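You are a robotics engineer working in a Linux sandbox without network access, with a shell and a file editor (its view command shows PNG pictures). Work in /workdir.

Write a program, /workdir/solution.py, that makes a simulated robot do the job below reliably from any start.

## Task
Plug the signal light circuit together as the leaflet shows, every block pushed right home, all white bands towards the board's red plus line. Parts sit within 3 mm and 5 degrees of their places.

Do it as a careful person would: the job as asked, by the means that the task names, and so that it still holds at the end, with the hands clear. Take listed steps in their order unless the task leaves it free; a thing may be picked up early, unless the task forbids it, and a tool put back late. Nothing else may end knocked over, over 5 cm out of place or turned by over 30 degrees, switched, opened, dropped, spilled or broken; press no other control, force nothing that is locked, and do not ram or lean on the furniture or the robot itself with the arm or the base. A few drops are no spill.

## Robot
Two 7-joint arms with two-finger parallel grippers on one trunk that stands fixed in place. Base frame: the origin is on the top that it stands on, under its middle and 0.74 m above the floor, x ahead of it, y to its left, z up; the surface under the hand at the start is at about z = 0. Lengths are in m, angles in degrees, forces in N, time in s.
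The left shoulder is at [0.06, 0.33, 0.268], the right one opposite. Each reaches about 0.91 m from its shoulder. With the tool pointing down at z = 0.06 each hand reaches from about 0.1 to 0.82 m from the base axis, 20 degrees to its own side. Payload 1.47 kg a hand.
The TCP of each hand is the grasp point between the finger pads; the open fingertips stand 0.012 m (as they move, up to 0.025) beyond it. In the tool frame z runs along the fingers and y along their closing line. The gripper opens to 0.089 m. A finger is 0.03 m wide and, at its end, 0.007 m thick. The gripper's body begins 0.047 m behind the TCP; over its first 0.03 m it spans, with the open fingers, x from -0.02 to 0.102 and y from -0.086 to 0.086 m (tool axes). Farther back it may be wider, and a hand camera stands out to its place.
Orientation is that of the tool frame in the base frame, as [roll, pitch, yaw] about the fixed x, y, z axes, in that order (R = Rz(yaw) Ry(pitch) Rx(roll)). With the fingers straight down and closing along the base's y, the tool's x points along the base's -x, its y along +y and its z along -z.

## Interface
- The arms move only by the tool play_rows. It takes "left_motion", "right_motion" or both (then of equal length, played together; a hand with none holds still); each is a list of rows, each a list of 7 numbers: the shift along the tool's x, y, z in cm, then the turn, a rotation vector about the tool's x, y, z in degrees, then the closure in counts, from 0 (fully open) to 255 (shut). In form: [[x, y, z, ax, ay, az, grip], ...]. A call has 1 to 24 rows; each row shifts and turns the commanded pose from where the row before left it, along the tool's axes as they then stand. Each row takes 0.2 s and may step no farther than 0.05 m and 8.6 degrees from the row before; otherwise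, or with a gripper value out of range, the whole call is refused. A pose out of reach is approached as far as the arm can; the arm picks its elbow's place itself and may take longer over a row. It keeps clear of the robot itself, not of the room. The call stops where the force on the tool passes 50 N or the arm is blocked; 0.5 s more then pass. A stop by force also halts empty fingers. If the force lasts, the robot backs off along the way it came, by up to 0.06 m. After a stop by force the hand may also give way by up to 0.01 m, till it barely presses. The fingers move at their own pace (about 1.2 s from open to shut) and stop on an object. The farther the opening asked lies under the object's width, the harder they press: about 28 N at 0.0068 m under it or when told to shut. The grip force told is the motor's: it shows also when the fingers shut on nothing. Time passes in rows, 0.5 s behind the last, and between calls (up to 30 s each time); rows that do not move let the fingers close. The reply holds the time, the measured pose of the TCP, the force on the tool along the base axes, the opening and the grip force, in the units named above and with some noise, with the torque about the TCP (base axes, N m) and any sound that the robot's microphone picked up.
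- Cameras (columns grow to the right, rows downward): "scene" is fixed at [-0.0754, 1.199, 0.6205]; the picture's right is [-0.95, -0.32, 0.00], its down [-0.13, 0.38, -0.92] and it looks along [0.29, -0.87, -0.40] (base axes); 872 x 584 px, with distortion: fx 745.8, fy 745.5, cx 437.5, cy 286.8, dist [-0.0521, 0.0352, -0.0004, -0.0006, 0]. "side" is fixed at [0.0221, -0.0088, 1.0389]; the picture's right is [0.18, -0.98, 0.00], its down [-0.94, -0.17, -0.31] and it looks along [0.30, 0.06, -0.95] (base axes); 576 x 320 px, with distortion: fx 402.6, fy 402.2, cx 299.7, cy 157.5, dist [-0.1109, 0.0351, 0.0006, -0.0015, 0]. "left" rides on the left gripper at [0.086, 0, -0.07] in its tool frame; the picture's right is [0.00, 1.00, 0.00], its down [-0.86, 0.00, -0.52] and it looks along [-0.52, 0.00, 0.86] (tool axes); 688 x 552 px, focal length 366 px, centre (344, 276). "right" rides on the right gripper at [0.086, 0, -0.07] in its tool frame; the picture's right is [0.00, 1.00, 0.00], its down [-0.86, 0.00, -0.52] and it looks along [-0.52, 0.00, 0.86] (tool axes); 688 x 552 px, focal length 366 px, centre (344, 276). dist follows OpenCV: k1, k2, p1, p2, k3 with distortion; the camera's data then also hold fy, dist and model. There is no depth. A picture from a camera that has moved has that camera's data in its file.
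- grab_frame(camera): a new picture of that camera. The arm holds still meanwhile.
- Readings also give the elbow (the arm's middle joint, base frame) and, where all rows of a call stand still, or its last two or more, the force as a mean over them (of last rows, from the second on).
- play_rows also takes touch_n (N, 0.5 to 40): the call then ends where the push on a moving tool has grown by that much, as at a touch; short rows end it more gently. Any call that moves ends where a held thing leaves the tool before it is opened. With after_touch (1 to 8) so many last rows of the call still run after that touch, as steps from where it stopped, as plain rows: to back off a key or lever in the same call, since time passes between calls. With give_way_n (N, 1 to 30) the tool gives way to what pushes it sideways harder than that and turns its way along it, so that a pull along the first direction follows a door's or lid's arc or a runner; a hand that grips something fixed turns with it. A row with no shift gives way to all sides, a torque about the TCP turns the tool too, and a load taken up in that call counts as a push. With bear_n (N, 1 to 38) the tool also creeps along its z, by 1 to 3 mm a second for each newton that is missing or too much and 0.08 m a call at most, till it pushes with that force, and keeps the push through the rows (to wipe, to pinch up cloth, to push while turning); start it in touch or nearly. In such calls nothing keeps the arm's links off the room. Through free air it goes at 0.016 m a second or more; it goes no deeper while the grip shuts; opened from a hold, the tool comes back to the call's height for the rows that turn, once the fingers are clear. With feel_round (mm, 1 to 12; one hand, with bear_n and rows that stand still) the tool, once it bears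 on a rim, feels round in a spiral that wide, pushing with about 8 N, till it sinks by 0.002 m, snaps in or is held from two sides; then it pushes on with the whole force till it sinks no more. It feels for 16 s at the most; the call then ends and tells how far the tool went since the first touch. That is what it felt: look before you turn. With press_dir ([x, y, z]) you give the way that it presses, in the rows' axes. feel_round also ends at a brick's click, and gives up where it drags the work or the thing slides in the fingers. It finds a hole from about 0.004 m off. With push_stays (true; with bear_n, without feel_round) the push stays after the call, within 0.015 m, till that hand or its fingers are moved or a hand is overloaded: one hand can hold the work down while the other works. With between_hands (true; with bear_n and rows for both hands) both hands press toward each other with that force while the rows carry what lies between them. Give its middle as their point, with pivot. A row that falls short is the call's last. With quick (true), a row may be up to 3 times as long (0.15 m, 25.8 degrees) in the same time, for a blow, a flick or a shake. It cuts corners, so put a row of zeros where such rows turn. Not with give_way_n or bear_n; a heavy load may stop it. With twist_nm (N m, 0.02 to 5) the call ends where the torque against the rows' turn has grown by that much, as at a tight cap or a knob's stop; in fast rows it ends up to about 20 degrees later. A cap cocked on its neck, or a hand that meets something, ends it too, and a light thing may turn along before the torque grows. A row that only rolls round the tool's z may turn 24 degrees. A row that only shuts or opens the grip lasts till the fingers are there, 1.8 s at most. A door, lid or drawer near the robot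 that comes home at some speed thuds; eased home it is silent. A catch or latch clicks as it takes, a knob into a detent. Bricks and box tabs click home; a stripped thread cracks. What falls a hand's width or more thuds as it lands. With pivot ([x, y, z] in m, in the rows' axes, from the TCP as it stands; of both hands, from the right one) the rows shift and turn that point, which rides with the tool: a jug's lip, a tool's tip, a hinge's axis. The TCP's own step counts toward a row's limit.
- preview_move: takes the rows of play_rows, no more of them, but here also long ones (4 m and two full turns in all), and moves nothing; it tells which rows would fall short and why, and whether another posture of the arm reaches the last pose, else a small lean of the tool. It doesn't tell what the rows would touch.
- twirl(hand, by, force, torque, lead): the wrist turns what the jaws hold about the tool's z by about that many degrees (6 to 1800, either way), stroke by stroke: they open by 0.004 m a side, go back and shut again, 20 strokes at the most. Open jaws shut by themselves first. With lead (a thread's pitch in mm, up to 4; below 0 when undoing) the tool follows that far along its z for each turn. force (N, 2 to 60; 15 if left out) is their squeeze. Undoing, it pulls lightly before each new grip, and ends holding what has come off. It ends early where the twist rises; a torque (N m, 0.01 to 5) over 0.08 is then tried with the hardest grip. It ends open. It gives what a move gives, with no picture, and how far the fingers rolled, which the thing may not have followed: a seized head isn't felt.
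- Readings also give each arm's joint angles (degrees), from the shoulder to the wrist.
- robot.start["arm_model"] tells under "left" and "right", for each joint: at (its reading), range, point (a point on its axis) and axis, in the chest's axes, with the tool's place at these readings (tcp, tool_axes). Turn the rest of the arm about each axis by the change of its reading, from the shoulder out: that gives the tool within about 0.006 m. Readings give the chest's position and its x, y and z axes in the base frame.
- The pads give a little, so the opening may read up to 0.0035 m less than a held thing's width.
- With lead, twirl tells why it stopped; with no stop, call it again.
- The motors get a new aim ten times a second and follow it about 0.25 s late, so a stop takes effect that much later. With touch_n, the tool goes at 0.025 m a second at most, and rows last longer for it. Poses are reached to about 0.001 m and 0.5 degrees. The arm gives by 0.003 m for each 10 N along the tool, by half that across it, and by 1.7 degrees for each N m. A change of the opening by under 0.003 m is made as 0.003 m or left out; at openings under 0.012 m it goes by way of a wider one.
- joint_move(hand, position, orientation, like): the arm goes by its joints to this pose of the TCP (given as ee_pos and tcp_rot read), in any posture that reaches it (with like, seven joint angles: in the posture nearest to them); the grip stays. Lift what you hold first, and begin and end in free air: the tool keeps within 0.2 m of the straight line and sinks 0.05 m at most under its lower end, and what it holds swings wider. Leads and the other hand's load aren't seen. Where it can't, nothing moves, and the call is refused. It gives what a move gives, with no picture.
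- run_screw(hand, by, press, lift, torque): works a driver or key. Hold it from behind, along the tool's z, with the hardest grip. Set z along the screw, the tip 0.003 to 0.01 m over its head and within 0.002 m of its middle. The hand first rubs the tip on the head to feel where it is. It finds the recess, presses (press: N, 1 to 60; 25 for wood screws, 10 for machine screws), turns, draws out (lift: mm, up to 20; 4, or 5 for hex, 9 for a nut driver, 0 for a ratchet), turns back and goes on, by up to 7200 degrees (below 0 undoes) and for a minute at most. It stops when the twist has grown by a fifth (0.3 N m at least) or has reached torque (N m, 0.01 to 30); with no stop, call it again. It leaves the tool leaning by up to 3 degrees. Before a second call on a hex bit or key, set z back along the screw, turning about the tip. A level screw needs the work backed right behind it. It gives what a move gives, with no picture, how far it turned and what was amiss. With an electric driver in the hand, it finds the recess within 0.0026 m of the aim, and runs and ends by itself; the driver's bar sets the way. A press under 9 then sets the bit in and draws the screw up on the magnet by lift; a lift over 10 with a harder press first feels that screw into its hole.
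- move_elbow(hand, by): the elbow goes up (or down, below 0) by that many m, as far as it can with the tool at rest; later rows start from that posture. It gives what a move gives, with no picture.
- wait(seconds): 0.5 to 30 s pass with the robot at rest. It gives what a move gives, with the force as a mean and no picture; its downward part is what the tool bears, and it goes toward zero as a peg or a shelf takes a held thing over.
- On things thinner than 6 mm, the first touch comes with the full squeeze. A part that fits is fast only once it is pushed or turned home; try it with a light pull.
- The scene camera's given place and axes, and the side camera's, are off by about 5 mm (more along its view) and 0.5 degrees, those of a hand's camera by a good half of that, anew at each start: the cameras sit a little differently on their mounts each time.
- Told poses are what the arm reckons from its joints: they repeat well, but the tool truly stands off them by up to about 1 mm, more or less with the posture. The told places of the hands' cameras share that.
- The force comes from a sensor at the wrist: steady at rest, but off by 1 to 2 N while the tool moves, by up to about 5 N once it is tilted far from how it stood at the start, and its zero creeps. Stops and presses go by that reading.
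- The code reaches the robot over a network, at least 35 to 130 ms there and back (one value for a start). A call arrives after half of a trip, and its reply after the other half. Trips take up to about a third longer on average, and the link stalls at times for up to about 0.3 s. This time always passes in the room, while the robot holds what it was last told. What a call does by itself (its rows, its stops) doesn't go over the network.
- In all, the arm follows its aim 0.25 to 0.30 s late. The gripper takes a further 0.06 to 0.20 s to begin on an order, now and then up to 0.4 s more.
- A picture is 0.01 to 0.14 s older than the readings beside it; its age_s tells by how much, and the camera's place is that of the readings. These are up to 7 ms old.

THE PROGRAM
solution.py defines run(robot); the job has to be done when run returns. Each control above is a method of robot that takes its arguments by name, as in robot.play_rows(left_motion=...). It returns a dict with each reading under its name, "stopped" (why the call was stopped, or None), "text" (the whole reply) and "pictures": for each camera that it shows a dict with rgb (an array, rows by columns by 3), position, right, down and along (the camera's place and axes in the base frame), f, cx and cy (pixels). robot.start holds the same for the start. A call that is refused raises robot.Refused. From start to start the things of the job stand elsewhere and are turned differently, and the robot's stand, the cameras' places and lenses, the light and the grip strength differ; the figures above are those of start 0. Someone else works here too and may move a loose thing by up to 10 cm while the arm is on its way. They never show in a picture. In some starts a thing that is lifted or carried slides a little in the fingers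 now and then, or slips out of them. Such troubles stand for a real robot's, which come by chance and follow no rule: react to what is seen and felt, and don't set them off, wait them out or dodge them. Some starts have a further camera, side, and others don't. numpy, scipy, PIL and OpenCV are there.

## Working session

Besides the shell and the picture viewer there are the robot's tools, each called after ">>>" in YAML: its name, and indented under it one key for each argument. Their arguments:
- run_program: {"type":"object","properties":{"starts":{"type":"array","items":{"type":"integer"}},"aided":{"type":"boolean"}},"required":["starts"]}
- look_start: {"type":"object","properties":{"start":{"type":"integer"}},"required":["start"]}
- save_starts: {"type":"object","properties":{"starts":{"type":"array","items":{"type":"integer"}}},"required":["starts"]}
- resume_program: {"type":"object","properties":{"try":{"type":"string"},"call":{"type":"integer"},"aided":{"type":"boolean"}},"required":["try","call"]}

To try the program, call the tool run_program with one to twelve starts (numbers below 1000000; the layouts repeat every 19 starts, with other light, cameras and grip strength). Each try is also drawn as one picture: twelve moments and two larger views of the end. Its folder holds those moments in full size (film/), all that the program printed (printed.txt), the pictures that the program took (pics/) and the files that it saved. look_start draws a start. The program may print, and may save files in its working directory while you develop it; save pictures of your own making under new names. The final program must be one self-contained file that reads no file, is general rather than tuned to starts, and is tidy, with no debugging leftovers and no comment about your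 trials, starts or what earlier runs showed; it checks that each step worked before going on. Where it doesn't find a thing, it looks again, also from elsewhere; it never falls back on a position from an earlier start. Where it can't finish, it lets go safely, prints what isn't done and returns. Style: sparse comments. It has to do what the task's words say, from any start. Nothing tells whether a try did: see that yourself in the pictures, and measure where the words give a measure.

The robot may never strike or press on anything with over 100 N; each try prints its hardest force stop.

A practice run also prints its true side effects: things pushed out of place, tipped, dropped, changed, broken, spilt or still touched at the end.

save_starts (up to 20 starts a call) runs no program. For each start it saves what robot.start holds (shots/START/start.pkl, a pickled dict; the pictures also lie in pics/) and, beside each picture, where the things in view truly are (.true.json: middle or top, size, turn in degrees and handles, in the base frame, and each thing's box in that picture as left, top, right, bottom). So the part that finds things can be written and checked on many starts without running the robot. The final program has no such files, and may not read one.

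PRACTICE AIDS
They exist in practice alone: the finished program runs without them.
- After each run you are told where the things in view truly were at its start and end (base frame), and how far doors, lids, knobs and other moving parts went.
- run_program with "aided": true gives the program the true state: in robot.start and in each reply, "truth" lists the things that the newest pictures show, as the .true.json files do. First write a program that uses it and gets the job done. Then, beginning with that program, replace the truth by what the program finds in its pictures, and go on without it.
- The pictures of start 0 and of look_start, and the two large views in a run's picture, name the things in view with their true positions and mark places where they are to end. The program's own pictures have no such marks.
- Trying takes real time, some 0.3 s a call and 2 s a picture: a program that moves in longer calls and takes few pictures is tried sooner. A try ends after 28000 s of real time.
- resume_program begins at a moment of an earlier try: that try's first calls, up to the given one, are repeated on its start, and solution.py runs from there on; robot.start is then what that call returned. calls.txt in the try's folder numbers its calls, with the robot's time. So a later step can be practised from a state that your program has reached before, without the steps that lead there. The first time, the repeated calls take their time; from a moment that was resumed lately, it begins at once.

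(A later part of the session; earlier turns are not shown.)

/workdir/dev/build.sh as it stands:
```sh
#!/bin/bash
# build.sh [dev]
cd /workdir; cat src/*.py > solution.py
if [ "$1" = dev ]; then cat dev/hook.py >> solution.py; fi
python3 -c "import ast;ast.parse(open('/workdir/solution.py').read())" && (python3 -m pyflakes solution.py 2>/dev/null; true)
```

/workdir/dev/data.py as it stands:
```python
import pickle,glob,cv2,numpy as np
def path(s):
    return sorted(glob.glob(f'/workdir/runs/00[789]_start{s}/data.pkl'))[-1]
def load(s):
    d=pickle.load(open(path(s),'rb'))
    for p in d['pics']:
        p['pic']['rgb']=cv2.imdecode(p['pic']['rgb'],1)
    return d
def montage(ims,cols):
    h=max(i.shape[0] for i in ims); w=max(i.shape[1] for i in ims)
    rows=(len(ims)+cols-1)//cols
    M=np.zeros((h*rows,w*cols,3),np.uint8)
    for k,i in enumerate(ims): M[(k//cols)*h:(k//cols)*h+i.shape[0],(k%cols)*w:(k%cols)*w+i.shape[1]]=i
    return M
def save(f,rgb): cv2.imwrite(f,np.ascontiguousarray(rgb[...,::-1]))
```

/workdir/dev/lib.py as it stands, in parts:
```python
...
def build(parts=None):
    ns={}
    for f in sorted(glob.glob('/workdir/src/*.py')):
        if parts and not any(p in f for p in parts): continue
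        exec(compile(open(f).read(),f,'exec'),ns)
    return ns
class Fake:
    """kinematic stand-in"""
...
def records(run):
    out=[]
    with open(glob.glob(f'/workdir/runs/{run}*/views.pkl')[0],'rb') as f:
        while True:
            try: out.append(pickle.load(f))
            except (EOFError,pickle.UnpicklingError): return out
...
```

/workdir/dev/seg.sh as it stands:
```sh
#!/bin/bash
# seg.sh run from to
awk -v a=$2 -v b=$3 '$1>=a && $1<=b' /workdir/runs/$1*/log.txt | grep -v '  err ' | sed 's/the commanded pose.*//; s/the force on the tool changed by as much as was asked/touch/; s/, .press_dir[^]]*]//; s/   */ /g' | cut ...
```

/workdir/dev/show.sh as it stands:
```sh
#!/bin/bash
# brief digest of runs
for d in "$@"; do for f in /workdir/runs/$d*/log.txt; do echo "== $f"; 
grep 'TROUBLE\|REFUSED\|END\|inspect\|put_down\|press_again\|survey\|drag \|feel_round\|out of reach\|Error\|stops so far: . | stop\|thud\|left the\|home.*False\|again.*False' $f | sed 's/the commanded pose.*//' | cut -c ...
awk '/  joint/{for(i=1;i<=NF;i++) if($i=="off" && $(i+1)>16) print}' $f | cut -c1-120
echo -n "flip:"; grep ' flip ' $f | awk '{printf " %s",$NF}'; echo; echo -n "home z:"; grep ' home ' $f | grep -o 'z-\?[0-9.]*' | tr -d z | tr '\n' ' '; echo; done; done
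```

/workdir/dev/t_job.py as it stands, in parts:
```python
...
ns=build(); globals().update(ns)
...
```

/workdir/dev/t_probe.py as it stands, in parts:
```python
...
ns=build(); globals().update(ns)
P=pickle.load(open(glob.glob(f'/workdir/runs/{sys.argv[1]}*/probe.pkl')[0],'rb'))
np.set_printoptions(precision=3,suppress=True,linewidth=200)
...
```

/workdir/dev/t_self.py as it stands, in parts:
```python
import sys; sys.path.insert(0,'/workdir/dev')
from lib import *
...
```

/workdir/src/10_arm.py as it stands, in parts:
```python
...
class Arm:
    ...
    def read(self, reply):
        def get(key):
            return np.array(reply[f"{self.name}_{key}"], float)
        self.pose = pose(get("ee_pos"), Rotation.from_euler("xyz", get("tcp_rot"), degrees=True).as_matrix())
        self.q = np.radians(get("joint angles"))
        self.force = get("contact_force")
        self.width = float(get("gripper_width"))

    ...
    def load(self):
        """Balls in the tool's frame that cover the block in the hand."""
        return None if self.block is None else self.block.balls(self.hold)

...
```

```bash
cd /workdir && python3 - <<'EOF'
s=open('dev/lib.py').read()
s=s.replace("""        exec(compile(open(f).read(),f,'exec'),ns)
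    return ns""","""        exec(compile(open(f).read(),f,'exec'),ns)
    ns['CAMERA_MOUNT']=ns['pose']((0.086, 0, -0.07), ns['Rotation'].from_matrix([[0, -0.8557, -0.5175], [1, 0, 0], [0, -0.5175, 0.8557]]).as_matrix())
    return ns""")
open('dev/lib.py','w').write(s)
EOF
export OMP_NUM_THREADS=1; (timeout 500 python3 dev/t_job.py 1 2 & timeout 500 python3 dev/t_job.py 5 6; wait) 2>&1 | tail -20; dev/build.sh dev
```

```text
The circuit is complete.
1 sim 454 real 21 calls 247 joint 84
The circuit is complete.
5 sim 447 real 28 calls 251 joint 79
The circuit is complete.
2 sim 378 real 19 calls 209 joint 64
The circuit is complete.
6 sim 385 real 19 calls 214 joint 69
```

>>> run_program:
  starts: [1,2,5,6,9,10,11]
  aided: true

```text
start 1: the program ran to its end; ended at 654 s after 404 calls; force stops 0; side effects: none; picture: runs/019_start1/film.png
truly, at the start (base frame, m): plug-in board middle [0.245, -0.006, 0.014], turned 9.0 degrees; battery block middle [0.162, -0.252, 0.01], turned -76.0 degrees; fuse block middle [0.22, 0.374, 0.011], turned 179.0 degrees; link block middle [0.305, -0.251, 0.029], turned -82.0 degrees; green button block middle [0.172, 0.252, 0.011], turned 60.0 degrees; resistor block middle [0.343, 0.233, 0.029], turned -90.0 degrees; green light block middle [0.354, -0.18, 0.033], turned -82.0 degrees; red button block middle [0.363, -0.243, 0.029], turned -82.0 degrees; resistor block middle [0.15, -0.186, 0.011], turned -125.0 degrees; red light block middle [0.174, 0.165, 0.011], turned -116.0 degrees; yellow button block middle [0.297, -0.188, 0.029], turned -82.0 degrees; resistor block middle [0.285, 0.233, 0.029], turned -90.0 degrees; yellow light block middle [0.425, 0.272, 0.011], turned 144.0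 degrees; signal circuit leaflet middle [0.542, 0.118, 0.133], turned -92.0 degrees; black block rack middle [0.285, 0.265, 0.011], turned -90.0 degrees; blue block rack middle [0.301, -0.22, 0.011], turned -82.0 degrees
truly, at the end (base frame, m): plug-in board middle [0.245, -0.006, 0.014], turned 9.0 degrees; battery block middle [0.159, -0.073, 0.053], turned 9.0 degrees; fuse block middle [0.15, -0.022, 0.035], turned -171.0 degrees; link block middle [0.142, 0.03, 0.035], turned 9.0 degrees; green button block middle [0.228, -0.062, 0.035], turned -171.0 degrees; resistor block middle [0.28, -0.001, 0.035], turned -171.0 degrees; green light block middle [0.211, 0.041, 0.039], turned 9.0 degrees; red button block middle [0.288, -0.052, 0.035], turned 9.0 degrees; resistor block middle [0.34, 0.009, 0.035], turned -171.0 degrees; red light block middle [0.271, 0.05, 0.039], turned 9.0 degrees; yellow button block middle [0.348, -0.042, 0.035], turned 9.0 degrees; resistor block middle [0.219, -0.01, 0.035], turned -171.0 degrees; yellow light block middle [0.332, 0.061, 0.039], turned 9.0 degrees; signal circuit leaflet middle [0.542, 0.118, 0.133], turned -92.0 degrees; blue block rack middle [0.301, -0.22, 0.011], turned -82.0 degrees; black block rack middle [0.285, 0.265, 0.011], turned -90.0 degrees
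The circuit is complete.

start 2: the program ran to its end; ended at 731 s after 456 calls; force stops 0; side effects: none; picture: runs/019_start2/film.png
truly, at the start (base frame, m): plug-in board middle [0.299, 0.006, 0.014], turned 89.0 degrees; battery block middle [0.227, -0.257, 0.047], turned -90.0 degrees; fuse block middle [0.275, 0.349, 0.011], turned 12.0 degrees; link block middle [0.285, -0.257, 0.029], turned -90.0 degrees; green button block middle [0.227, 0.297, 0.029], turned -90.0 degrees; resistor block middle [0.343, 0.233, 0.029], turned -90.0 degrees; green light block middle [0.343, -0.193, 0.033], turned -90.0 degrees; red button block middle [0.343, -0.257, 0.029], turned -90.0 degrees; resistor block middle [0.153, -0.137, 0.011], turned 116.0 degrees; red light block middle [0.227, 0.233, 0.033], turned 90.0 degrees; yellow button block middle [0.285, -0.193, 0.029], turned -90.0 degrees; resistor block middle [0.285, 0.233, 0.029], turned -90.0 degrees; yellow light block middle [0.404, 0.306, 0.011], turned 36.0 degrees; signal circuit leaflet middle [0.547, -0.039, 0.133], turned -86.0 degrees; black block rack middle [0.285, 0.265, 0.011], turned -90.0 degrees; blue block rack middle [0.285, -0.225, 0.011], turned -90.0 degrees
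truly, at the end (base frame, m): plug-in board middle [0.299, 0.006, 0.014], turned 89.0 degrees; battery block middle [0.349, -0.091, 0.053], turned 89.0 degrees; fuse block middle [0.297, -0.09, 0.035], turned 89.0 degrees; link block middle [0.245, -0.089, 0.035], turned -91.0 degrees; green button block middle [0.351, -0.021, 0.035], turned -91.0 degrees; resistor block middle [0.3, 0.041, 0.035], turned -91.0 degrees; green light block middle [0.247, -0.019, 0.039], turned 89.0 degrees; red button block middle [0.352, 0.04, 0.035], turned -91.0 degrees; resistor block middle [0.301, 0.102, 0.035], turned 89.0 degrees; red light block middle [0.248, 0.042, 0.039], turned 89.0 degrees; yellow button block middle [0.353, 0.101, 0.035], turned -91.0 degrees; resistor block middle [0.299, -0.02, 0.035], turned -91.0 degrees; yellow light block middle [0.249, 0.103, 0.039], turned 89.0 degrees; signal circuit leaflet middle [0.547, -0.039, 0.133], turned -86.0 degrees; blue block rack middle [0.285, -0.225, 0.011], turned -90.0 degrees; black block rack middle [0.285, 0.265, 0.011], turned -90.0 degrees
Starting afresh: the right hand did not get hold of the resistor.
Starting afresh: the right hand did not get hold of the resistor.
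Starting afresh: the right hand did not get hold of the resistor.
The circuit is complete.

start 5: the program ran to its end; ended at 635 s after 404 calls; force stops 0; side effects: none; picture: runs/019_start5/film.png
truly, at the start (base frame, m): plug-in board middle [0.325, 0.123, 0.014], turned -4.0 degrees; battery block middle [0.227, -0.234, 0.01], turned 93.0 degrees; fuse block middle [0.335, 0.347, 0.029], turned -90.0 degrees; link block middle [0.376, -0.266, 0.011], turned -159.0 degrees; green button block middle [0.277, 0.347, 0.029], turned -90.0 degrees; resistor block middle [0.393, 0.283, 0.029], turned -90.0 degrees; green light block middle [0.449, -0.188, 0.011], turned -141.0 degrees; red button block middle [0.393, -0.207, 0.029], turned -90.0 degrees; resistor block middle [0.212, -0.137, 0.011], turned -81.0 degrees; red light block middle [0.196, 0.289, 0.011], turned -101.0 degrees; yellow button block middle [0.335, -0.143, 0.029], turned -90.0 degrees; resistor block middle [0.335, 0.283, 0.029], turned -90.0 degrees; yellow light block middle [0.393, 0.347, 0.033], turned 90.0 degrees; blue block rack middle [0.335, -0.175, 0.011], turned -90.0 degrees; black block rack middle [0.335, 0.315, 0.011], turned -90.0 degrees; signal circuit leaflet middle [0.609, 0.027, 0.133], turned -92.0 degrees
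truly, at the end (base frame, m): plug-in board middle [0.324, 0.124, 0.014], turned -4.0 degrees; battery block middle [0.225, 0.079, 0.053], turned -4.0 degrees; fuse block middle [0.229, 0.13, 0.035], turned 176.0 degrees; link block middle [0.232, 0.182, 0.036], turned -4.0 degrees; green button block middle [0.295, 0.073, 0.035], turned 176.0 degrees; resistor block middle [0.299, 0.125, 0.035], turned 176.0 degrees; green light block middle [0.302, 0.177, 0.039], turned -4.0 degrees; red button block middle [0.356, 0.07, 0.035], turned -4.0 degrees; resistor block middle [0.42, 0.117, 0.035], turned 176.0 degrees; red light block middle [0.363, 0.173, 0.039], turned -4.0 degrees; yellow button block middle [0.417, 0.065, 0.035], turned -4.0 degrees; resistor block middle [0.359, 0.121, 0.035], turned 176.0 degrees; yellow light block middle [0.424, 0.169, 0.039], turned -4.0 degrees; black block rack middle [0.335, 0.315, 0.011], turned -90.0 degrees; signal circuit leaflet middle [0.609, 0.027, 0.133], turned -92.0 degrees; blue block rack middle [0.335, -0.175, 0.011], turned -90.0 degrees
The circuit is complete.

start 6: the program ran to its end; ended at 548 s after 338 calls; force stops 0; side effects: none; picture: runs/019_start6/film.png
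truly, at the start (base frame, m): plug-in board middle [0.335, -0.08, 0.014], turned -90.0 degrees; battery block middle [0.19, -0.323, 0.01], turned -112.0 degrees; fuse block middle [0.335, 0.197, 0.029], turned -90.0 degrees; link block middle [0.316, -0.395, 0.029], turned -86.0 degrees; green button block middle [0.277, 0.197, 0.029], turned -90.0 degrees; resistor block middle [0.393, 0.133, 0.029], turned -90.0 degrees; green light block middle [0.393, -0.293, 0.033], turned -90.0 degrees; red button block middle [0.451, -0.352, 0.011], turned 73.0 degrees; resistor block middle [0.277, -0.293, 0.029], turned -90.0 degrees; red light block middle [0.216, 0.166, 0.011], turned 31.0 degrees; yellow button block middle [0.335, -0.293, 0.029], turned -90.0 degrees; resistor block middle [0.335, 0.133, 0.029], turned -90.0 degrees; yellow light block middle [0.393, 0.197, 0.033], turned 90.0 degrees; signal circuit leaflet middle [0.599, -0.048, 0.133], turned -87.0 degrees; blue block rack middle [0.335, -0.325, 0.011], turned -90.0 degrees; black block rack middle [0.335, 0.165, 0.011], turned -90.0 degrees
truly, at the end (base frame, m): plug-in board middle [0.334, -0.08, 0.014], turned -90.0 degrees; battery block middle [0.282, 0.017, 0.053], turned -90.0 degrees; fuse block middle [0.335, 0.016, 0.035], turned -90.0 degrees; link block middle [0.387, 0.016, 0.036], turned 90.0 degrees; green button block middle [0.282, -0.053, 0.035], turned -90.0 degrees; resistor block middle [0.334, -0.115, 0.035], turned -90.0 degrees; green light block middle [0.386, -0.054, 0.039], turned -90.0 degrees; red button block middle [0.282, -0.114, 0.036], turned -90.0 degrees; resistor block middle [0.334, -0.176, 0.035], turned -90.0 degrees; red light block middle [0.385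, -0.115, 0.039], turned -90.0 degrees; yellow button block middle [0.282, -0.175, 0.035], turned -90.0 degrees; resistor block middle [0.334, -0.054, 0.035], turned -90.0 degrees; yellow light block middle [0.386, -0.176, 0.039], turned -90.0 degrees; black block rack middle [0.335, 0.165, 0.011], turned -90.0 degrees; signal circuit leaflet middle [0.599, -0.048, 0.133], turned -87.0 degrees; blue block rack middle [0.335, -0.325, 0.011], turned -90.0 degrees
The circuit is complete.

start 9: the program ran to its end; ended at 647 s after 392 calls; force stops 0; side effects: none; picture: runs/019_start9/film.png
truly, at the start (base frame, m): plug-in board middle [0.335, 0.07, 0.014], turned -90.0 degrees; battery block middle [0.257, -0.207, 0.047], turned -90.0 degrees; fuse block middle [0.335, 0.347, 0.029], turned -90.0 degrees; link block middle [0.386, -0.276, 0.011], turned 122.0 degrees; green button block middle [0.277, 0.347, 0.029], turned -90.0 degrees; resistor block middle [0.393, 0.283, 0.029], turned -90.0 degrees; green light block middle [0.425, -0.103, 0.011], turned 177.0 degrees; red button block middle [0.442, -0.209, 0.011], turned -173.0 degrees; resistor block middle [0.257, -0.143, 0.029], turned -90.0 degrees; red light block middle [0.221, 0.299, 0.011], turned 94.0 degrees; yellow button block middle [0.358, -0.089, 0.011], turned -11.0 degrees; resistor block middle [0.335, 0.283, 0.029], turned -90.0 degrees; yellow light block middle [0.343, 0.42, 0.011], turned -28.0 degrees; black block rack middle [0.335, 0.315, 0.011], turned -90.0 degrees; signal circuit leaflet middle [0.588, 0.175, 0.133], turned -85.0 degrees; blue block rack middle [0.315, -0.175, 0.011], turned -90.0 degrees
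truly, at the end (base frame, m): plug-in board middle [0.335, 0.07, 0.014], turned -90.0 degrees; battery block middle [0.283, 0.166, 0.053], turned -90.0 degrees; fuse block middle [0.335, 0.166, 0.035], turned -90.0 degrees; link block middle [0.387, 0.166, 0.035], turned -90.0 degrees; green button block middle [0.283, 0.096, 0.035], turned -90.0 degrees; resistor block middle [0.335, 0.096, 0.035], turned -90.0 degrees; green light block middle [0.387, 0.096, 0.039], turned -90.0 degrees; red button block middle [0.283, 0.035, 0.035], turned -90.0 degrees; resistor block middle [0.335, -0.026, 0.035], turned -90.0 degrees; red light block middle [0.387, 0.035, 0.039], turned -90.0 degrees; yellow button block middle [0.283, -0.026, 0.035], turned -90.0 degrees; resistor block middle [0.335, 0.035, 0.035], turned -90.0 degrees; yellow light block middle [0.387, -0.026, 0.039], turned -90.0 degrees; blue block rack middle [0.315, -0.175, 0.011], turned -90.0 degrees; signal circuit leaflet middle [0.588, 0.175, 0.133], turned -85.0 degrees; black block rack middle [0.335, 0.315, 0.011], turned -90.0 degrees
The circuit is complete.

start 10: the program ran to its end; ended at 567 s after 337 calls; force stops 0; side effects: none; picture: runs/019_start10/film.png
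truly, at the start (base frame, m): plug-in board middle [0.335, 0.07, 0.014], turned -90.0 degrees; battery block middle [0.219, -0.186, 0.01], turned 89.0 degrees; fuse block middle [0.335, 0.347, 0.029], turned -90.0 degrees; link block middle [0.344, -0.205, 0.029], turned -92.0 degrees; green button block middle [0.277, 0.347, 0.029], turned -90.0 degrees; resistor block middle [0.393, 0.283, 0.029], turned -90.0 degrees; green light block middle [0.404, -0.142, 0.033], turned -92.0 degrees; red button block middle [0.402, -0.206, 0.029], turned -92.0 degrees; resistor block middle [0.158, -0.103, 0.011], turned -37.0 degrees; red light block middle [0.277, 0.283, 0.033], turned 90.0 degrees; yellow button block middle [0.346, -0.141, 0.029], turned -92.0 degrees; resistor block middle [0.335, 0.283, 0.029], turned -90.0 degrees; yellow light block middle [0.481, 0.341, 0.011], turned -170.0 degrees; blue block rack middle [0.345, -0.173, 0.011], turned -92.0 degrees; black block rack middle [0.335, 0.315, 0.011], turned -90.0 degrees; signal circuit leaflet middle [0.611, 0.081, 0.133], turned -91.0 degrees
truly, at the end (base frame, m): plug-in board middle [0.335, 0.07, 0.014], turned -90.0 degrees; battery block middle [0.283, 0.166, 0.053], turned -90.0 degrees; fuse block middle [0.335, 0.166, 0.035], turned -90.0 degrees; link block middle [0.387, 0.166, 0.035], turned -90.0 degrees; green button block middle [0.283, 0.096, 0.035], turned -90.0 degrees; resistor block middle [0.335, 0.096, 0.035], turned -90.0 degrees; green light block middle [0.387, 0.096, 0.039], turned -90.0 degrees; red button block middle [0.283, 0.035, 0.035], turned -90.0 degrees; resistor block middle [0.335, -0.026, 0.035], turned 90.0 degrees; red light block middle [0.387, 0.035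, 0.039], turned -90.0 degrees; yellow button block middle [0.283, -0.026, 0.035], turned -90.0 degrees; resistor block middle [0.335, 0.035, 0.035], turned -90.0 degrees; yellow light block middle [0.387, -0.026, 0.039], turned -90.0 degrees; blue block rack middle [0.345, -0.173, 0.011], turned -92.0 degrees; signal circuit leaflet middle [0.611, 0.081, 0.133], turned -91.0 degrees; black block rack middle [0.335, 0.315, 0.011], turned -90.0 degrees
The circuit is complete.

start 11: the program ran to its end; ended at 578 s after 354 calls; force stops 0; side effects: none; picture: runs/019_start11/film.png
truly, at the start (base frame, m): plug-in board middle [0.335, 0.07, 0.014], turned -90.0 degrees; battery block middle [0.184, -0.246, 0.01], turned -25.0 degrees; fuse block middle [0.335, 0.347, 0.029], turned -90.0 degrees; link block middle [0.344, -0.219, 0.029], turned -86.0 degrees; green button block middle [0.277, 0.347, 0.029], turned -90.0 degrees; resistor block middle [0.449, 0.294, 0.011], turned -71.0 degrees; green light block middle [0.397, -0.15, 0.033], turned -86.0 degrees; red button block middle [0.401, -0.214, 0.029], turned -86.0 degrees; resistor block middle [0.209, -0.173, 0.011], turned -56.0 degrees; red light block middle [0.277, 0.283, 0.033], turned 90.0 degrees; yellow button block middle [0.339, -0.155, 0.029], turned -86.0 degrees; resistor block middle [0.335, 0.283, 0.029], turned -90.0 degrees; yellow light block middle [0.411, 0.438, 0.011], turned 142.0 degrees; black block rack middle [0.335, 0.315, 0.011], turned -90.0 degrees; blue block rack middle [0.341, -0.187, 0.011], turned -86.0 degrees; signal circuit leaflet middle [0.58, 0.03, 0.133], turned -85.0 degrees
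truly, at the end (base frame, m): plug-in board middle [0.335, 0.07, 0.014], turned -90.0 degrees; battery block middle [0.283, 0.166, 0.053], turned -90.0 degrees; fuse block middle [0.335, 0.166, 0.035], turned -90.0 degrees; link block middle [0.387, 0.166, 0.035], turned -90.0 degrees; green button block middle [0.283, 0.096, 0.035], turned -90.0 degrees; resistor block middle [0.335, -0.026, 0.035], turned 90.0 degrees; green light block middle [0.387, 0.096, 0.039], turned -90.0 degrees; red button block middle [0.283, 0.035, 0.035], turned -90.0 degrees; resistor block middle [0.335, 0.035, 0.035], turned 90.0 degrees; red light block middle [0.387, 0.035, 0.039], turned -90.0 degrees; yellow button block middle [0.283, -0.026, 0.035], turned -90.0 degrees; resistor block middle [0.335, 0.096, 0.035], turned -90.0 degrees; yellow light block middle [0.387, -0.026, 0.039], turned -90.0 degrees; blue block rack middle [0.341, -0.187, 0.011], turned -86.0 degrees; signal circuit leaflet middle [0.58, 0.03, 0.133], turned -85.0 degrees; black block rack middle [0.335, 0.315, 0.011], turned -90.0 degrees
The circuit is complete.
```

```bash
cd /workdir; W=170 dev/show.sh 019; cat > dev/endz.py <<'EOF'
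import sys,glob; sys.path.insert(0,'/workdir/dev')
from lib import *
import os
for d in sorted(glob.glob(f'/workdir/runs/{sys.argv[1]}*')):
    rs=records(os.path.basename(d)+'/../'+os.path.basename(d)) if 0 else None
    out=[]
    with open(d+'/views.pkl','rb') as f:
        while True:
            try: out.append(pickle.load(f))
            except (EOFError,pickle.UnpicklingError): break
    t=out[-1]['truth']
    if t is None: continue
    t=t['things'] if isinstance(t,dict) else t
    print(os.path.basename(d), [(x['name'].replace(' block',''), x.get('middle',[0,0,0])[2]) for x in t if x['name'].endswith('block')])
EOF
python3 dev/endz.py 019
```

```text
== /workdir/runs/019_start1/log.txt
   2    2.5 survey green light 
  84  136.9 drag right green button None c0.9 at [0.1724 0.256  0.0105]
 366  591.0 REFUSED joint_move it found no way there; nothing moved
 404  653.6 END real 1384
flip: 0.255 0.111 0.115 0.161
home z:-0.7 -1.8 -1.3 0.7 -0.8 -2.3 -0.5 -1.8 -0.6 -1.7 -2.2 -1.3 -1.1 -1.6 -0.4 -0.9 -0.2 -1.5 0.0 -0.9 -0.8 -0.8 -1.6 -1.6 
== /workdir/runs/019_start10/log.txt
   2    2.5 survey green light 
 276  468.9   rows left 2 [0. 0. 0. 0. 0. 0.] 255 {'bear_n': 20, 'feel_round': 5, 'press_dir': [0.0017424747944778576, 3.0373740853381704e-19, 0.999998481889643]} -> [0.3
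 280  472.9 drag left battery None c0.1 at [ 0.2186 -0.2012  0.0105]
 301  508.0 REFUSED joint_move it found no way there; nothing moved
 337  566.4 END real 1098
flip: 0.313 0.311 0.122 0.176 0.198 0.127
home z:-1.3 -1.5 -1.0 -0.7 -0.9 -1.5 -0.6 -2.3 -0.9 -0.7 -1.3 -1.9 -0.8 -1.0 -1.4 -0.3 -1.6 -1.9 -1.2 -1.2 -1.5 -0.9 -0.4 -0.4 
== /workdir/runs/019_start11/log.txt
   2    2.3 survey green light 
 205  340.1 drag left resistor None c0.2 at [0.4494 0.2901 0.0105]
 354  578.4 END real 1122
flip: 0.309 0.305 0.074 0.161
home z:-1.2 -0.8 1.5 -0.7 -0.7 -2.0 -0.3 -1.4 -1.9 -0.8 -1.5 -1.3 -0.4 -1.2 -1.1 0.0 -0.9 -0.7 -1.5 -0.8 -1.2 -0.9 -0.3 -0.7 
== /workdir/runs/019_start2/log.txt
   2    2.4 survey green light 
 209  338.4 TROUBLE hand_over the right hand did not get hold of the resistor
 210  339.5 survey resistor 
 250  404.3 TROUBLE hand_over the right hand did not get hold of the resistor
 251  405.3 survey resistor 
 290  467.5 TROUBLE hand_over the right hand did not get hold of the resistor
 291  468.6 survey resistor 
 361  577.4   rows left 2 [0. 0. 0. 0. 0. 0.] 255 {'bear_n': 20, 'feel_round': 5, 'press_dir': [-0.001745328244333447, -2.455150329639849e-19, 0.9999984769134997]} -> [0.
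 382  607.9 drag left fuse None c1.1 at [0.2787 0.3503 0.0105]
 443  713.0   rows left 2 [0. 0. 0. 0. 0. 0.] 255 {'bear_n': 20, 'feel_round': 5, 'press_dir': [0.0017461157931243886, -4.1387699113160416e-20, 0.9999984755386562]} -> [0
 456  730.6 END real 1457
flip: 0.244 0.313 0.115 0.216
home z:0.1 -0.7 -2.6 -0.9 -1.0 0.4 -1.3 -1.0 0.6 -1.9 -0.6 -2.0 -1.3 -1.5 -1.4 -1.1 -0.9 -0.0 -0.7 -0.8 -1.2 -1.4 -1.1 -0.9 
== /workdir/runs/019_start5/log.txt
   2    2.3 survey green light 
  47   59.5 drag right green light None c0.2 at [ 0.4486 -0.1886  0.0105]
 125  201.4 drag right red light None c0.7 at [0.1958 0.2882 0.0105]
 169  274.7   rows left 2 [0. 0. 0. 0. 0. 0.] 255 {'bear_n': 20, 'feel_round': 5, 'press_dir': [-0.03908250832078341, -8.55210290988978e-17, 0.9992359869136802]} -> [0.36
 229  368.4 drag left resistor None c0.1 at [ 0.2122 -0.1409  0.0105]
 296  469.4 drag right link None c0.1 at [ 0.3791 -0.2646  0.0105]
 368  579.5 REFUSED joint_move it found no way there; nothing moved
 404  635.3 END real 1292
flip: 0.174 0.180 0.113 0.115 0.113 0.125 0.287 0.119
home z:2.6 -2.0 -0.9 0.9 -1.4 -2.0 -0.7 -0.5 -2.3 -0.7 -1.8 -0.6 -0.9 -1.4 -1.2 -1.1 -1.1 -1.6 -0.8 -0.0 -0.8 -1.4 -1.5 -1.8 
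== /workdir/runs/019_start6/log.txt
   2    3.1 survey green light 
 154  252.1 drag right red button None c0.1 at [ 0.4516 -0.3474  0.0105]
 199  323.2  home [41] red button False z-0.8 e0.24 b0.81 m0.93 s1.00
 231  378.2   rows left 2 [0. 0. 0. 0. 0. 0.] 255 {'bear_n': 20, 'feel_round': 5, 'press_dir': [-0.0034906505554357222, 5.226433567943753e-21, 0.9999939076607917]} -> [0.
 338  547.5 END real 1127
flip: 0.266 0.109 0.299 0.164
home z:0.7 -1.3 -2.2 2.0 -1.2 -0.8 -0.7 -1.1 0.5 -1.0 -1.7 -3.5 0.1 -1.2 -1.7 -0.6 -1.4 -0.4 -1.4 -1.4 -1.1 -0.1 -0.3 0.8 
== /workdir/runs/019_start9/log.txt
   2    2.5 survey green light 
  78  138.8   rows left 2 [0. 0. 0. 0. 0. 0.] 255 {'bear_n': 20, 'feel_round': 5, 'press_dir': [-0.01211182122262288, 2.4791418906188045e-17, 0.9999266492031655]} -> [0.3
 116  196.8 drag right red light None c0.4 at [0.2196 0.2988 0.0105]
 267  436.3 drag left yellow button None c0.1 at [ 0.3613 -0.0897  0.0105]
 392  646.7 END real 1335
flip: 0.112 0.118 0.115 0.105 0.109 0.171
home z:-0.9 -1.9 -1.2 -0.8 -2.2 -2.2 -0.1 -1.6 -2.7 -1.2 -2.0 -2.1 -0.7 -1.7 -1.4 -0.5 -1.7 -0.7 -0.8 -1.0 -1.0 -1.2 -0.9 -0.7 
019_start1 [('battery', 0), ('fuse', 0), ('link', 0), ('green button', 0), ('resistor', 0), ('green light', 0), ('red button', 0), ('resistor', 0), ('red light', 0), ('yellow button', 0), ('resistor', 0), ('yellow light', 0)]
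019_start10 [('battery', 0), ('fuse', 0), ('link', 0), ('green button', 0), ('resistor', 0), ('green light', 0), ('red button', 0), ('resistor', 0), ('red light', 0), ('yellow button', 0), ('resistor', 0), ('yellow light', 0)]
019_start11 [('battery', 0), ('fuse', 0), ('link', 0), ('green button', 0), ('resistor', 0), ('green light', 0), ('red button', 0), ('resistor', 0), ('red light', 0), ('yellow button', 0), ('resistor', 0), ('yellow light', 0)]
019_start2 [('battery', 0), ('fuse', 0), ('link', 0), ('green button', 0), ('resistor', 0), ('green light', 0), ('red button', 0), ('resistor', 0), ('red light', 0), ('yellow button', 0), ('resistor', 0), ('yellow light', 0)]
019_start5 [('battery', 0), ('fuse', 0), ('link', 0), ('green button', 0), ('resistor', 0), ('green light', 0), ('red button', 0), ('resistor', 0), ('red light', 0), ('yellow button', 0), ('resistor', 0), ('yellow light', 0)]
019_start6 [('battery', 0), ('fuse', 0), ('link', 0), ('green button', 0), ('resistor', 0), ('green light', 0), ('red button', 0), ('resistor', 0), ('red light', 0), ('yellow button', 0), ('resistor', 0), ('yellow light', 0)]
019_start9 [('battery', 0), ('fuse', 0), ('link', 0), ('green button', 0), ('resistor', 0), ('green light', 0), ('red button', 0), ('resistor', 0), ('red light', 0), ('yellow button', 0), ('resistor', 0), ('yellow light', 0)]
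```

```bash
cd /workdir && python3 - <<'EOF'
import sys; sys.path.insert(0,'dev')
from lib import *
rs=records('019_start6'); t=rs[-1]['truth']; print(t[0] if isinstance(t,list) else t)
EOF
W=260 dev/seg.sh 019_start2 190 212; W=260 dev/seg.sh 019_start2 238 252;  W=260 dev/seg.sh 019_start2 278 335
```

```text
{'name': 'plug-in board', 'centre': [0.334, -0.08, 0.014], 'size': [0.27, 0.2, 0.028], 'yaw': -90.0, 'tilt': 0, 'foot_top_z': [0.0, 0.028]}
 190 308.3 joint left [ 0.149 -0.137 0.125] [ 78 9 1 124 0 47 78] off 3.0 0.0488 
 192 309.4 again 39 resistor True [ 0. -0.2 -0.5 -0.1 0. -0. ] e0.47 b0.96 m0.41 s1.00
 193 313.6 rows left 3 [0.05 0.02 6.69 0. 0. 0.15] 117 {'touch_n': 6} -> [0.1502, -0.1375, 0.0576] [0.2, 0.0, -0.1] 0.0488 
 194 315.4 rows left 4 [0. 0. 3. 0. 0. 0.] 117 {'touch_n': 6} -> [0.15, -0.1378, 0.0281] [0.5, 0.0, -0.4] 0.0488 
 195 316.8 rows left 1 [0. 0. 0. 0. 0. 0.] 255 {} -> [0.15, -0.1377, 0.028] [0.4, 0.2, -0.1] 0.0359 
 196 319.0 rows left 8 [ -0. 0. -10.9 0. 0. 0. ] 255 {} -> [0.1497, -0.1377, 0.1371] [0.2, 0.3, -0.7] 0.0359 
 196 319.0 hand_over left 
 197 321.0 rows right 1 [0. 0. 0. 0. 0. 0.] 160 {} -> [0.1871, -0.0633, 0.5972] [-0.2, 1.3, 1.0] 0.0329 
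 198 323.0 joint left [0.32 0.005 0.24 ] [ 46 -27 -5 152 57 37 88] off 0.0 0.0359 
 199 324.3 joint right [ 0.219 -0.041 0.474] [ 45 -45 4 124 18 76 38] off 1.0 0.0329 
 200 325.8 joint right [ 0.32 -0.074 0.294] [ 34 -40 -8 153 44 53 4] off 1.0 0.0329 
 204 328.1 hold left [40, 41] [-5.4 0. 2.5 -0. 15.3 -0. ] e0.28 b0.83 m0.54 s1.66
 205 330.7 rows right 2 [ -0.02 -1.29 4.32 -15.28 0.01 -0.1 ] 160 {'touch_n': 6} -> [0.3198, -0.035, 0.2697] [-1.1, 1.0, 0.7] 0.0329 
 206 332.5 rows right 3 [ 0. -0. 3. 0. 0. 0.] 160 {'touch_n': 6} -> [0.3195, -0.0206, 0.2427] [-1.1, 1.1, 0.9] 0.0329 
 207 333.9 rows right 1 [0. 0. 0. 0. 0. 0.] 255 {} -> [0.3194, -0.0192, 0.2442] [-1.8, 3.6, 2.3] 0.0244 
 208 334.9 rows right 1 [0. 0. 0. 0. 0. 0.] 160 {} -> [0.3195, -0.02, 0.2432] [-1.2, 1.1, 0.9] 0.0333 
 209 338.4 rows right 8 [ 0.02 1.29 -7.17 15.28 -0.01 0.1 ] 160 {'touch_n': 10} -> [0.3195, -0.0733, 0.2927] [-1.7, 1.5, 1.0] 0.0333 
 209 338.4 TROUBLE hand_over the right hand did not get hold of the resistor
 209 338.4 recover
 210 339.5 survey resistor 
 211 343.0 joint left [0.314 0.067 0.195] [ 45 -20 -15 147 36 55 -45] off 1.0 0.0359 
 212 345.7 joint left [0.255 0.1 0.22 ] [ 42 -24 0 140 11 75 -142] off 1.0 0.0359 
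 238 380.0 rows right 1 [0. 0. 0. 0. 0. 0.] 160 {} -> [0.4154, -0.1005, 0.2198] [-1.4, -0.3, 0.3] 0.0329 
 239 386.1 joint left [0.32 0.004 0.244] [ 47 -24 -4 146 31 41 113] off 2.0 0.0359 
 240 388.8 joint right [ 0.446 -0.163 0.32 ] [ 34 -28 -22 137 28 53 -56] off 1.0 0.0329 
 241 390.8 joint right [ 0.32 -0.074 0.294] [ 34 -40 -8 153 44 53 4] off 2.0 0.0329 
 245 393.0 hold left [50, 51] [ 0.3 0. -0.3 -0. -0.6 -0. ] e0.26 b0.81 m0.58 s1.62
 246 396.4 rows right 2 [ 0.06 0.07 4.49 0.66 -0.14 -0.14] 160 {'touch_n': 6} -> [0.3206, -0.0422, 0.2613] [-1.7, 1.6, 0.8] 0.0329 
 247 398.2 rows right 3 [-0. -0. 3. 0. 0. 0.] 160 {'touch_n': 6} -> [0.3201, -0.0203, 0.2405] [-1.7, 1.5, 0.6] 0.0329 
 248 399.4 rows right 1 [0. 0. 0. 0. 0. 0.] 255 {} -> [0.32, -0.0201, 0.2412] [-2.6, 3.9, 2.9] 0.0244 
 249 400.6 rows right 1 [0. 0. 0. 0. 0. 0.] 160 {} -> [0.3201, -0.021, 0.2402] [-1.7, 1.6, 0.7] 0.0333 
 250 404.3 rows right 8 [-0.06 -0.07 -7.49 -0.66 0.14 0.14] 160 {'touch_n': 10} -> [0.3204, -0.0742, 0.2945] [-1.7, 1.7, 0.7] 0.0333 
 250 404.3 TROUBLE hand_over the right hand did not get hold of the resistor
 250 404.3 recover
 251 405.3 survey resistor 
 252 409.9 joint left [0.293 0.117 0.225] [ 38 -28 1 144 6 67 -76] off 0.0 0.0359 
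 278 440.4 board 52 True [1.8 0.2 0. 0. 0. 0.1]
 278 440.4 hand_over left 
 279 446.4 rows right 1 [0. 0. 0. 0. 0. 0.] 160 {} -> [0.4157, -0.1003, 0.2197] [-1.3, -0.4, -0.1] 0.0333 
 280 452.4 joint left [0.3 0.01 0.262] [ 49 -34 -7 155 51 37 96] off 3.0 0.0359 
 281 454.8 joint right [ 0.3 -0.052 0.33 ] [ 47 -39 -9 142 20 58 -148] off 1.0 0.0333 
 285 457.1 hold left [60, 61] [ 0.5 -0. -0.4 -0. 0.5 0. ] e0.23 b0.86 m0.44 s1.61
 286 459.7 rows right 2 [-0.08 0.09 4.51 0.51 0.1 0.11] 160 {'touch_n': 6} -> [0.3007, -0.029, 0.291] [-1.0, 1.1, 0.6] 0.0333 
 287 461.5 rows right 4 [0. 0. 3. 0. 0. 0.] 160 {'touch_n': 6} -> [0.301, -0.0142, 0.2655] [-1.0, 1.1, 0.7] 0.0333 
 288 462.7 rows right 1 [0. 0. 0. 0. 0. 0.] 255 {} -> [0.3008, -0.0134, 0.2659] [-1.7, 3.7, 1.7] 0.0244 
 289 463.9 rows right 1 [0. 0. 0. 0. 0. 0.] 160 {} -> [0.3009, -0.0136, 0.2654] [-1.2, 1.1, 0.5] 0.0333 
 290 467.5 rows right 8 [ 0.08 -0.1 -7.51 -0.51 -0.1 -0.11] 160 {'touch_n': 10} -> [0.3003, -0.0519, 0.3304] [-1.2, 1.0, 0.6] 0.0333 
 290 467.5 TROUBLE hand_over the right hand did not get hold of the resistor
 290 467.5 recover
 291 468.6 survey resistor 
 292 472.4 joint left [0.27 0.138 0.163] [ 36 -24 -3 151 13 64 -56] off 0.0 0.0359 
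 293 474.9 joint left [0.255 0.1 0.22 ] [ 42 -24 0 140 11 75 -142] off 1.0 0.0359 
 296 477.4 joint left [0.255 0.32 0.22 ] [ 35 -49 -26 152 -14 89 -158] off 0.0 0.0359 
 299 480.1 joint left [0.415 0.32 0.22 ] [ 59 -16 -53 126 -11 79 -168] off 2.0 0.0359 
 302 483.0 joint left [0.415 0.1 0.22 ] [ 36 2 -7 114 8 77 -154] off 11.0 0.0359 
 305 485.8 rows right 1 [0. 0. 0. 0. 0. 0.] 0 {} -> [0.3003, -0.0522, 0.3301] [-1.0, 1.0, 0.6] 0.0884 
 306 487.0 joint right [ 0.256 -0.1 0.22 ] [ 42 -23 0 140 11 75 -142] off 0.0 0.0884 
 309 489.4 joint right [ 0.256 -0.32 0.22 ] [ 32 -48 -24 152 -13 88 -160] off 0.0 0.0884 
 312 492.9 joint right [ 0.416 -0.32 0.22 ] [ 59 -16 -54 126 -11 79 -168] off 2.0 0.0884 
 315 495.4 joint left [0.33 0.149 0.226] [ 36 -16 -6 133 4 78 -154] off 0.0 0.0359 
 316 497.9 joint right [ 0.416 -0.1 0.22 ] [ 35 2 -7 114 8 77 -154] off 8.0 0.0884 
 318 498.9 board 62 True [1.8 0.2 0. 0. 0. 0.1]
 318 498.9 hand_over left 
 319 505.9 rows right 1 [0. 0. 0. 0. 0. 0.] 160 {} -> [0.4156, -0.0997, 0.2198] [-1.3, -0.5, -0.2] 0.0333 
 320 512.7 joint left [0.279 0.003 0.284] [ 43 -38 11 151 21 38 155] off 3.0 0.0359 
 321 516.2 joint right [ 0.311 -0.067 0.334] [ 26 -26 -5 134 43 80 -15] off 0.0 0.0333 
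 325 518.4 hold left [70, 71] [ 4.6 -0. -1.7 -0. -13.2 -0. ] e0.36 b0.75 m0.65 s1.54
 326 521.2 rows right 2 [ 0.09 1.21 4.72 13.31 -0.08 -0.06] 160 {'touch_n': 6} -> [0.3002, -0.0419, 0.2927] [-3.1, 1.0, 0.7] 0.0333 
 327 523.0 rows right 3 [ 0. -0. 3. 0. 0. 0.] 160 {'touch_n': 6} -> [0.2892, -0.0185, 0.2774] [-2.9, 0.8, 0.5] 0.0333 
 328 524.4 rows right 1 [0. 0. 0. 0. 0. 0.] 255 {} -> [0.2891, -0.0185, 0.2774] [-3.2, 1.0, 0.8] 0.0211 
 329 525.4 rows left 1 [0. 0. 0. 0. 0. 0.] 123 {} -> [0.2796, 0.0026, 0.2839] [1.4, -0.1, 0.5] 0.0459 
 330 528.9 rows left 8 [-0. -0. -7. 0. 0. 0.] 123 {'touch_n': 10} -> [0.2645, 0.0346, 0.3448] [0.8, -0.1, 0.7] 0.0459 
 334 531.1 hold right [72, 73] [0. 0. 1.1 0.2 0. 0. ] e0.28 b0.73 m0.52 s1.33
 334 531.1 plug right 
 335 532.8 joint left [0.364 0.316 0.227] [ 6 -31 -3 145 -2 69 154] off 1.0 0.0459 
```

```bash
cd /workdir && cat dev/v_hold.py; sed -n 80,120p dev/lib.py
```

```text
import sys; sys.path.insert(0,'/workdir/dev')
from lib import *
import data
ns=build(); globals().update(ns)
ims=[]
for spec in sys.argv[1:]:
    run,idx=spec.split(':'); R=records(run)
    for i in map(int,idx.split(',')):
        v,w,arms=revive(ns,R[i]); a=next(a for a in arms.values() if a.kind)
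        ims.append(crop(ns,v,BLOCKS[a.kind],[a.pose@a.hold],r=95,sc=3,text=f'{run} {i}'))
data.save('/tmp/m.png',data.montage(ims,3))
    a=arms[r['hand']]; o=arms['left' if r['hand']=='right' else 'right']
    v=ns['View'](dict(rgb=cv2.imdecode(r['png'],1),f=r['f'],cx=r['centre'][0]+0.5,cy=r['centre'][1]+0.5),a,[b.moved(o.pose) for b in ns['gripper_boxes'](o.width)])
    v.rgb=v.picture
    w=ns['World'](); w.fixtures,w.leaflet=r['fixtures'],r['leaflet']
    for k,T,slot in r['blocks']:
        b=ns['Block'](k,T); b.slot=slot; w.blocks.append(b)
    return v,w,arms
def crop(ns,v,shape,Ts,r=60,sc=4,gamma=0.7,text=''):
    import cv2
    c=v.project(ns['apply'](Ts[0],shape.middle[None]))[0].astype(int)
    c=np.clip(c,0,(v.width,v.height))
    im=cv2.copyMakeBorder(v.rgb,r,r,r,r,0)[c[1]:c[1]+2*r,c[0]:c[0]+2*r]
    im=cv2.resize((255*(im/255.)**gamma).astype(np.uint8),None,fx=sc,fy=sc,interpolation=cv2.INTER_CUBIC)
    for T,col in zip(Ts,((0,255,255),(255,0,255),(255,255,0))): draw(ns,im,v,shape,T,col,sc,c-r)
    cv2.putText(im,text,(3,14),0,0.45,(255,0,0),1)
    return im
```

```bash
cd /workdir && export OMP_NUM_THREADS=1 && python3 dev/v_hold.py 019_start2:40,41,50,51,70,71 && python3 - <<'EOF'
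import sys; sys.path.insert(0,'dev')
from lib import *
R=records('019_start2')
for i in (39,40,41,50,70):
    print(i,[t for t in R[i]['truth'] if 'resistor' in t['name']])
EOF
```

```text
39 [{'name': 'resistor block', 'centre': [0.3, 0.041, 0.035], 'size': [0.021, 0.036, 0.044], 'yaw': -91.0, 'tilt': 0, 'foot_top_z': [0.013, 0.057]}, {'name': 'resistor block', 'centre': [0.153, -0.137, 0.011], 'size': [0.021, 0.036, 0.044], 'yaw': 116.0, 'tilt': 90, 'foot_top_z': [0.0, 0.021]}, {'name': 'resistor block', 'centre': [0.299, -0.02, 0.035], 'size': [0.021, 0.036, 0.044], 'yaw': -91.0, 'tilt': 0, 'foot_top_z': [0.013, 0.057]}]
40 [{'name': 'resistor block', 'centre': [0.3, 0.041, 0.035], 'size': [0.021, 0.036, 0.044], 'yaw': -91.0, 'tilt': 0, 'foot_top_z': [0.013, 0.057]}, {'name': 'resistor block', 'centre': [0.32, -0.005, 0.225], 'size': [0.021, 0.036, 0.044], 'yaw': 90.0, 'tilt': 45, 'foot_top_z': [0.202, 0.248]}, {'name': 'resistor block', 'centre': [0.299, -0.02, 0.035], 'size': [0.021, 0.036, 0.044], 'yaw': -91.0, 'tilt': 0, 'foot_top_z': [0.013, 0.057]}]
41 [{'name': 'resistor block', 'centre': [0.3, 0.041, 0.035], 'size': [0.021, 0.036, 0.044], 'yaw': -91.0, 'tilt': 0, 'foot_top_z': [0.013, 0.057]}, {'name': 'resistor block', 'centre': [0.32, -0.005, 0.225], 'size': [0.021, 0.036, 0.044], 'yaw': 90.0, 'tilt': 45, 'foot_top_z': [0.202, 0.248]}, {'name': 'resistor block', 'centre': [0.299, -0.02, 0.035], 'size': [0.021, 0.036, 0.044], 'yaw': -91.0, 'tilt': 0, 'foot_top_z': [0.013, 0.057]}]
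50 [{'name': 'resistor block', 'centre': [0.3, 0.041, 0.035], 'size': [0.021, 0.036, 0.044], 'yaw': -91.0, 'tilt': 0, 'foot_top_z': [0.013, 0.057]}, {'name': 'resistor block', 'centre': [0.32, -0.002, 0.227], 'size': [0.021, 0.036, 0.044], 'yaw': 90.0, 'tilt': 60, 'foot_top_z': [0.207, 0.247]}, {'name': 'resistor block', 'centre': [0.299, -0.02, 0.035], 'size': [0.021, 0.036, 0.044], 'yaw': -91.0, 'tilt': 0, 'foot_top_z': [0.013, 0.057]}]
70 [{'name': 'resistor block', 'centre': [0.3, 0.041, 0.035], 'size': [0.021, 0.036, 0.044], 'yaw': -91.0, 'tilt': 0, 'foot_top_z': [0.013, 0.057]}, {'name': 'resistor block', 'centre': [0.282, -0.002, 0.267], 'size': [0.021, 0.036, 0.044], 'yaw': 115.0, 'tilt': 60, 'foot_top_z': [0.247, 0.287]}, {'name': 'resistor block', 'centre': [0.299, -0.02, 0.035], 'size': [0.021, 0.036, 0.044], 'yaw': -91.0, 'tilt': 0, 'foot_top_z': [0.013, 0.057]}]
```

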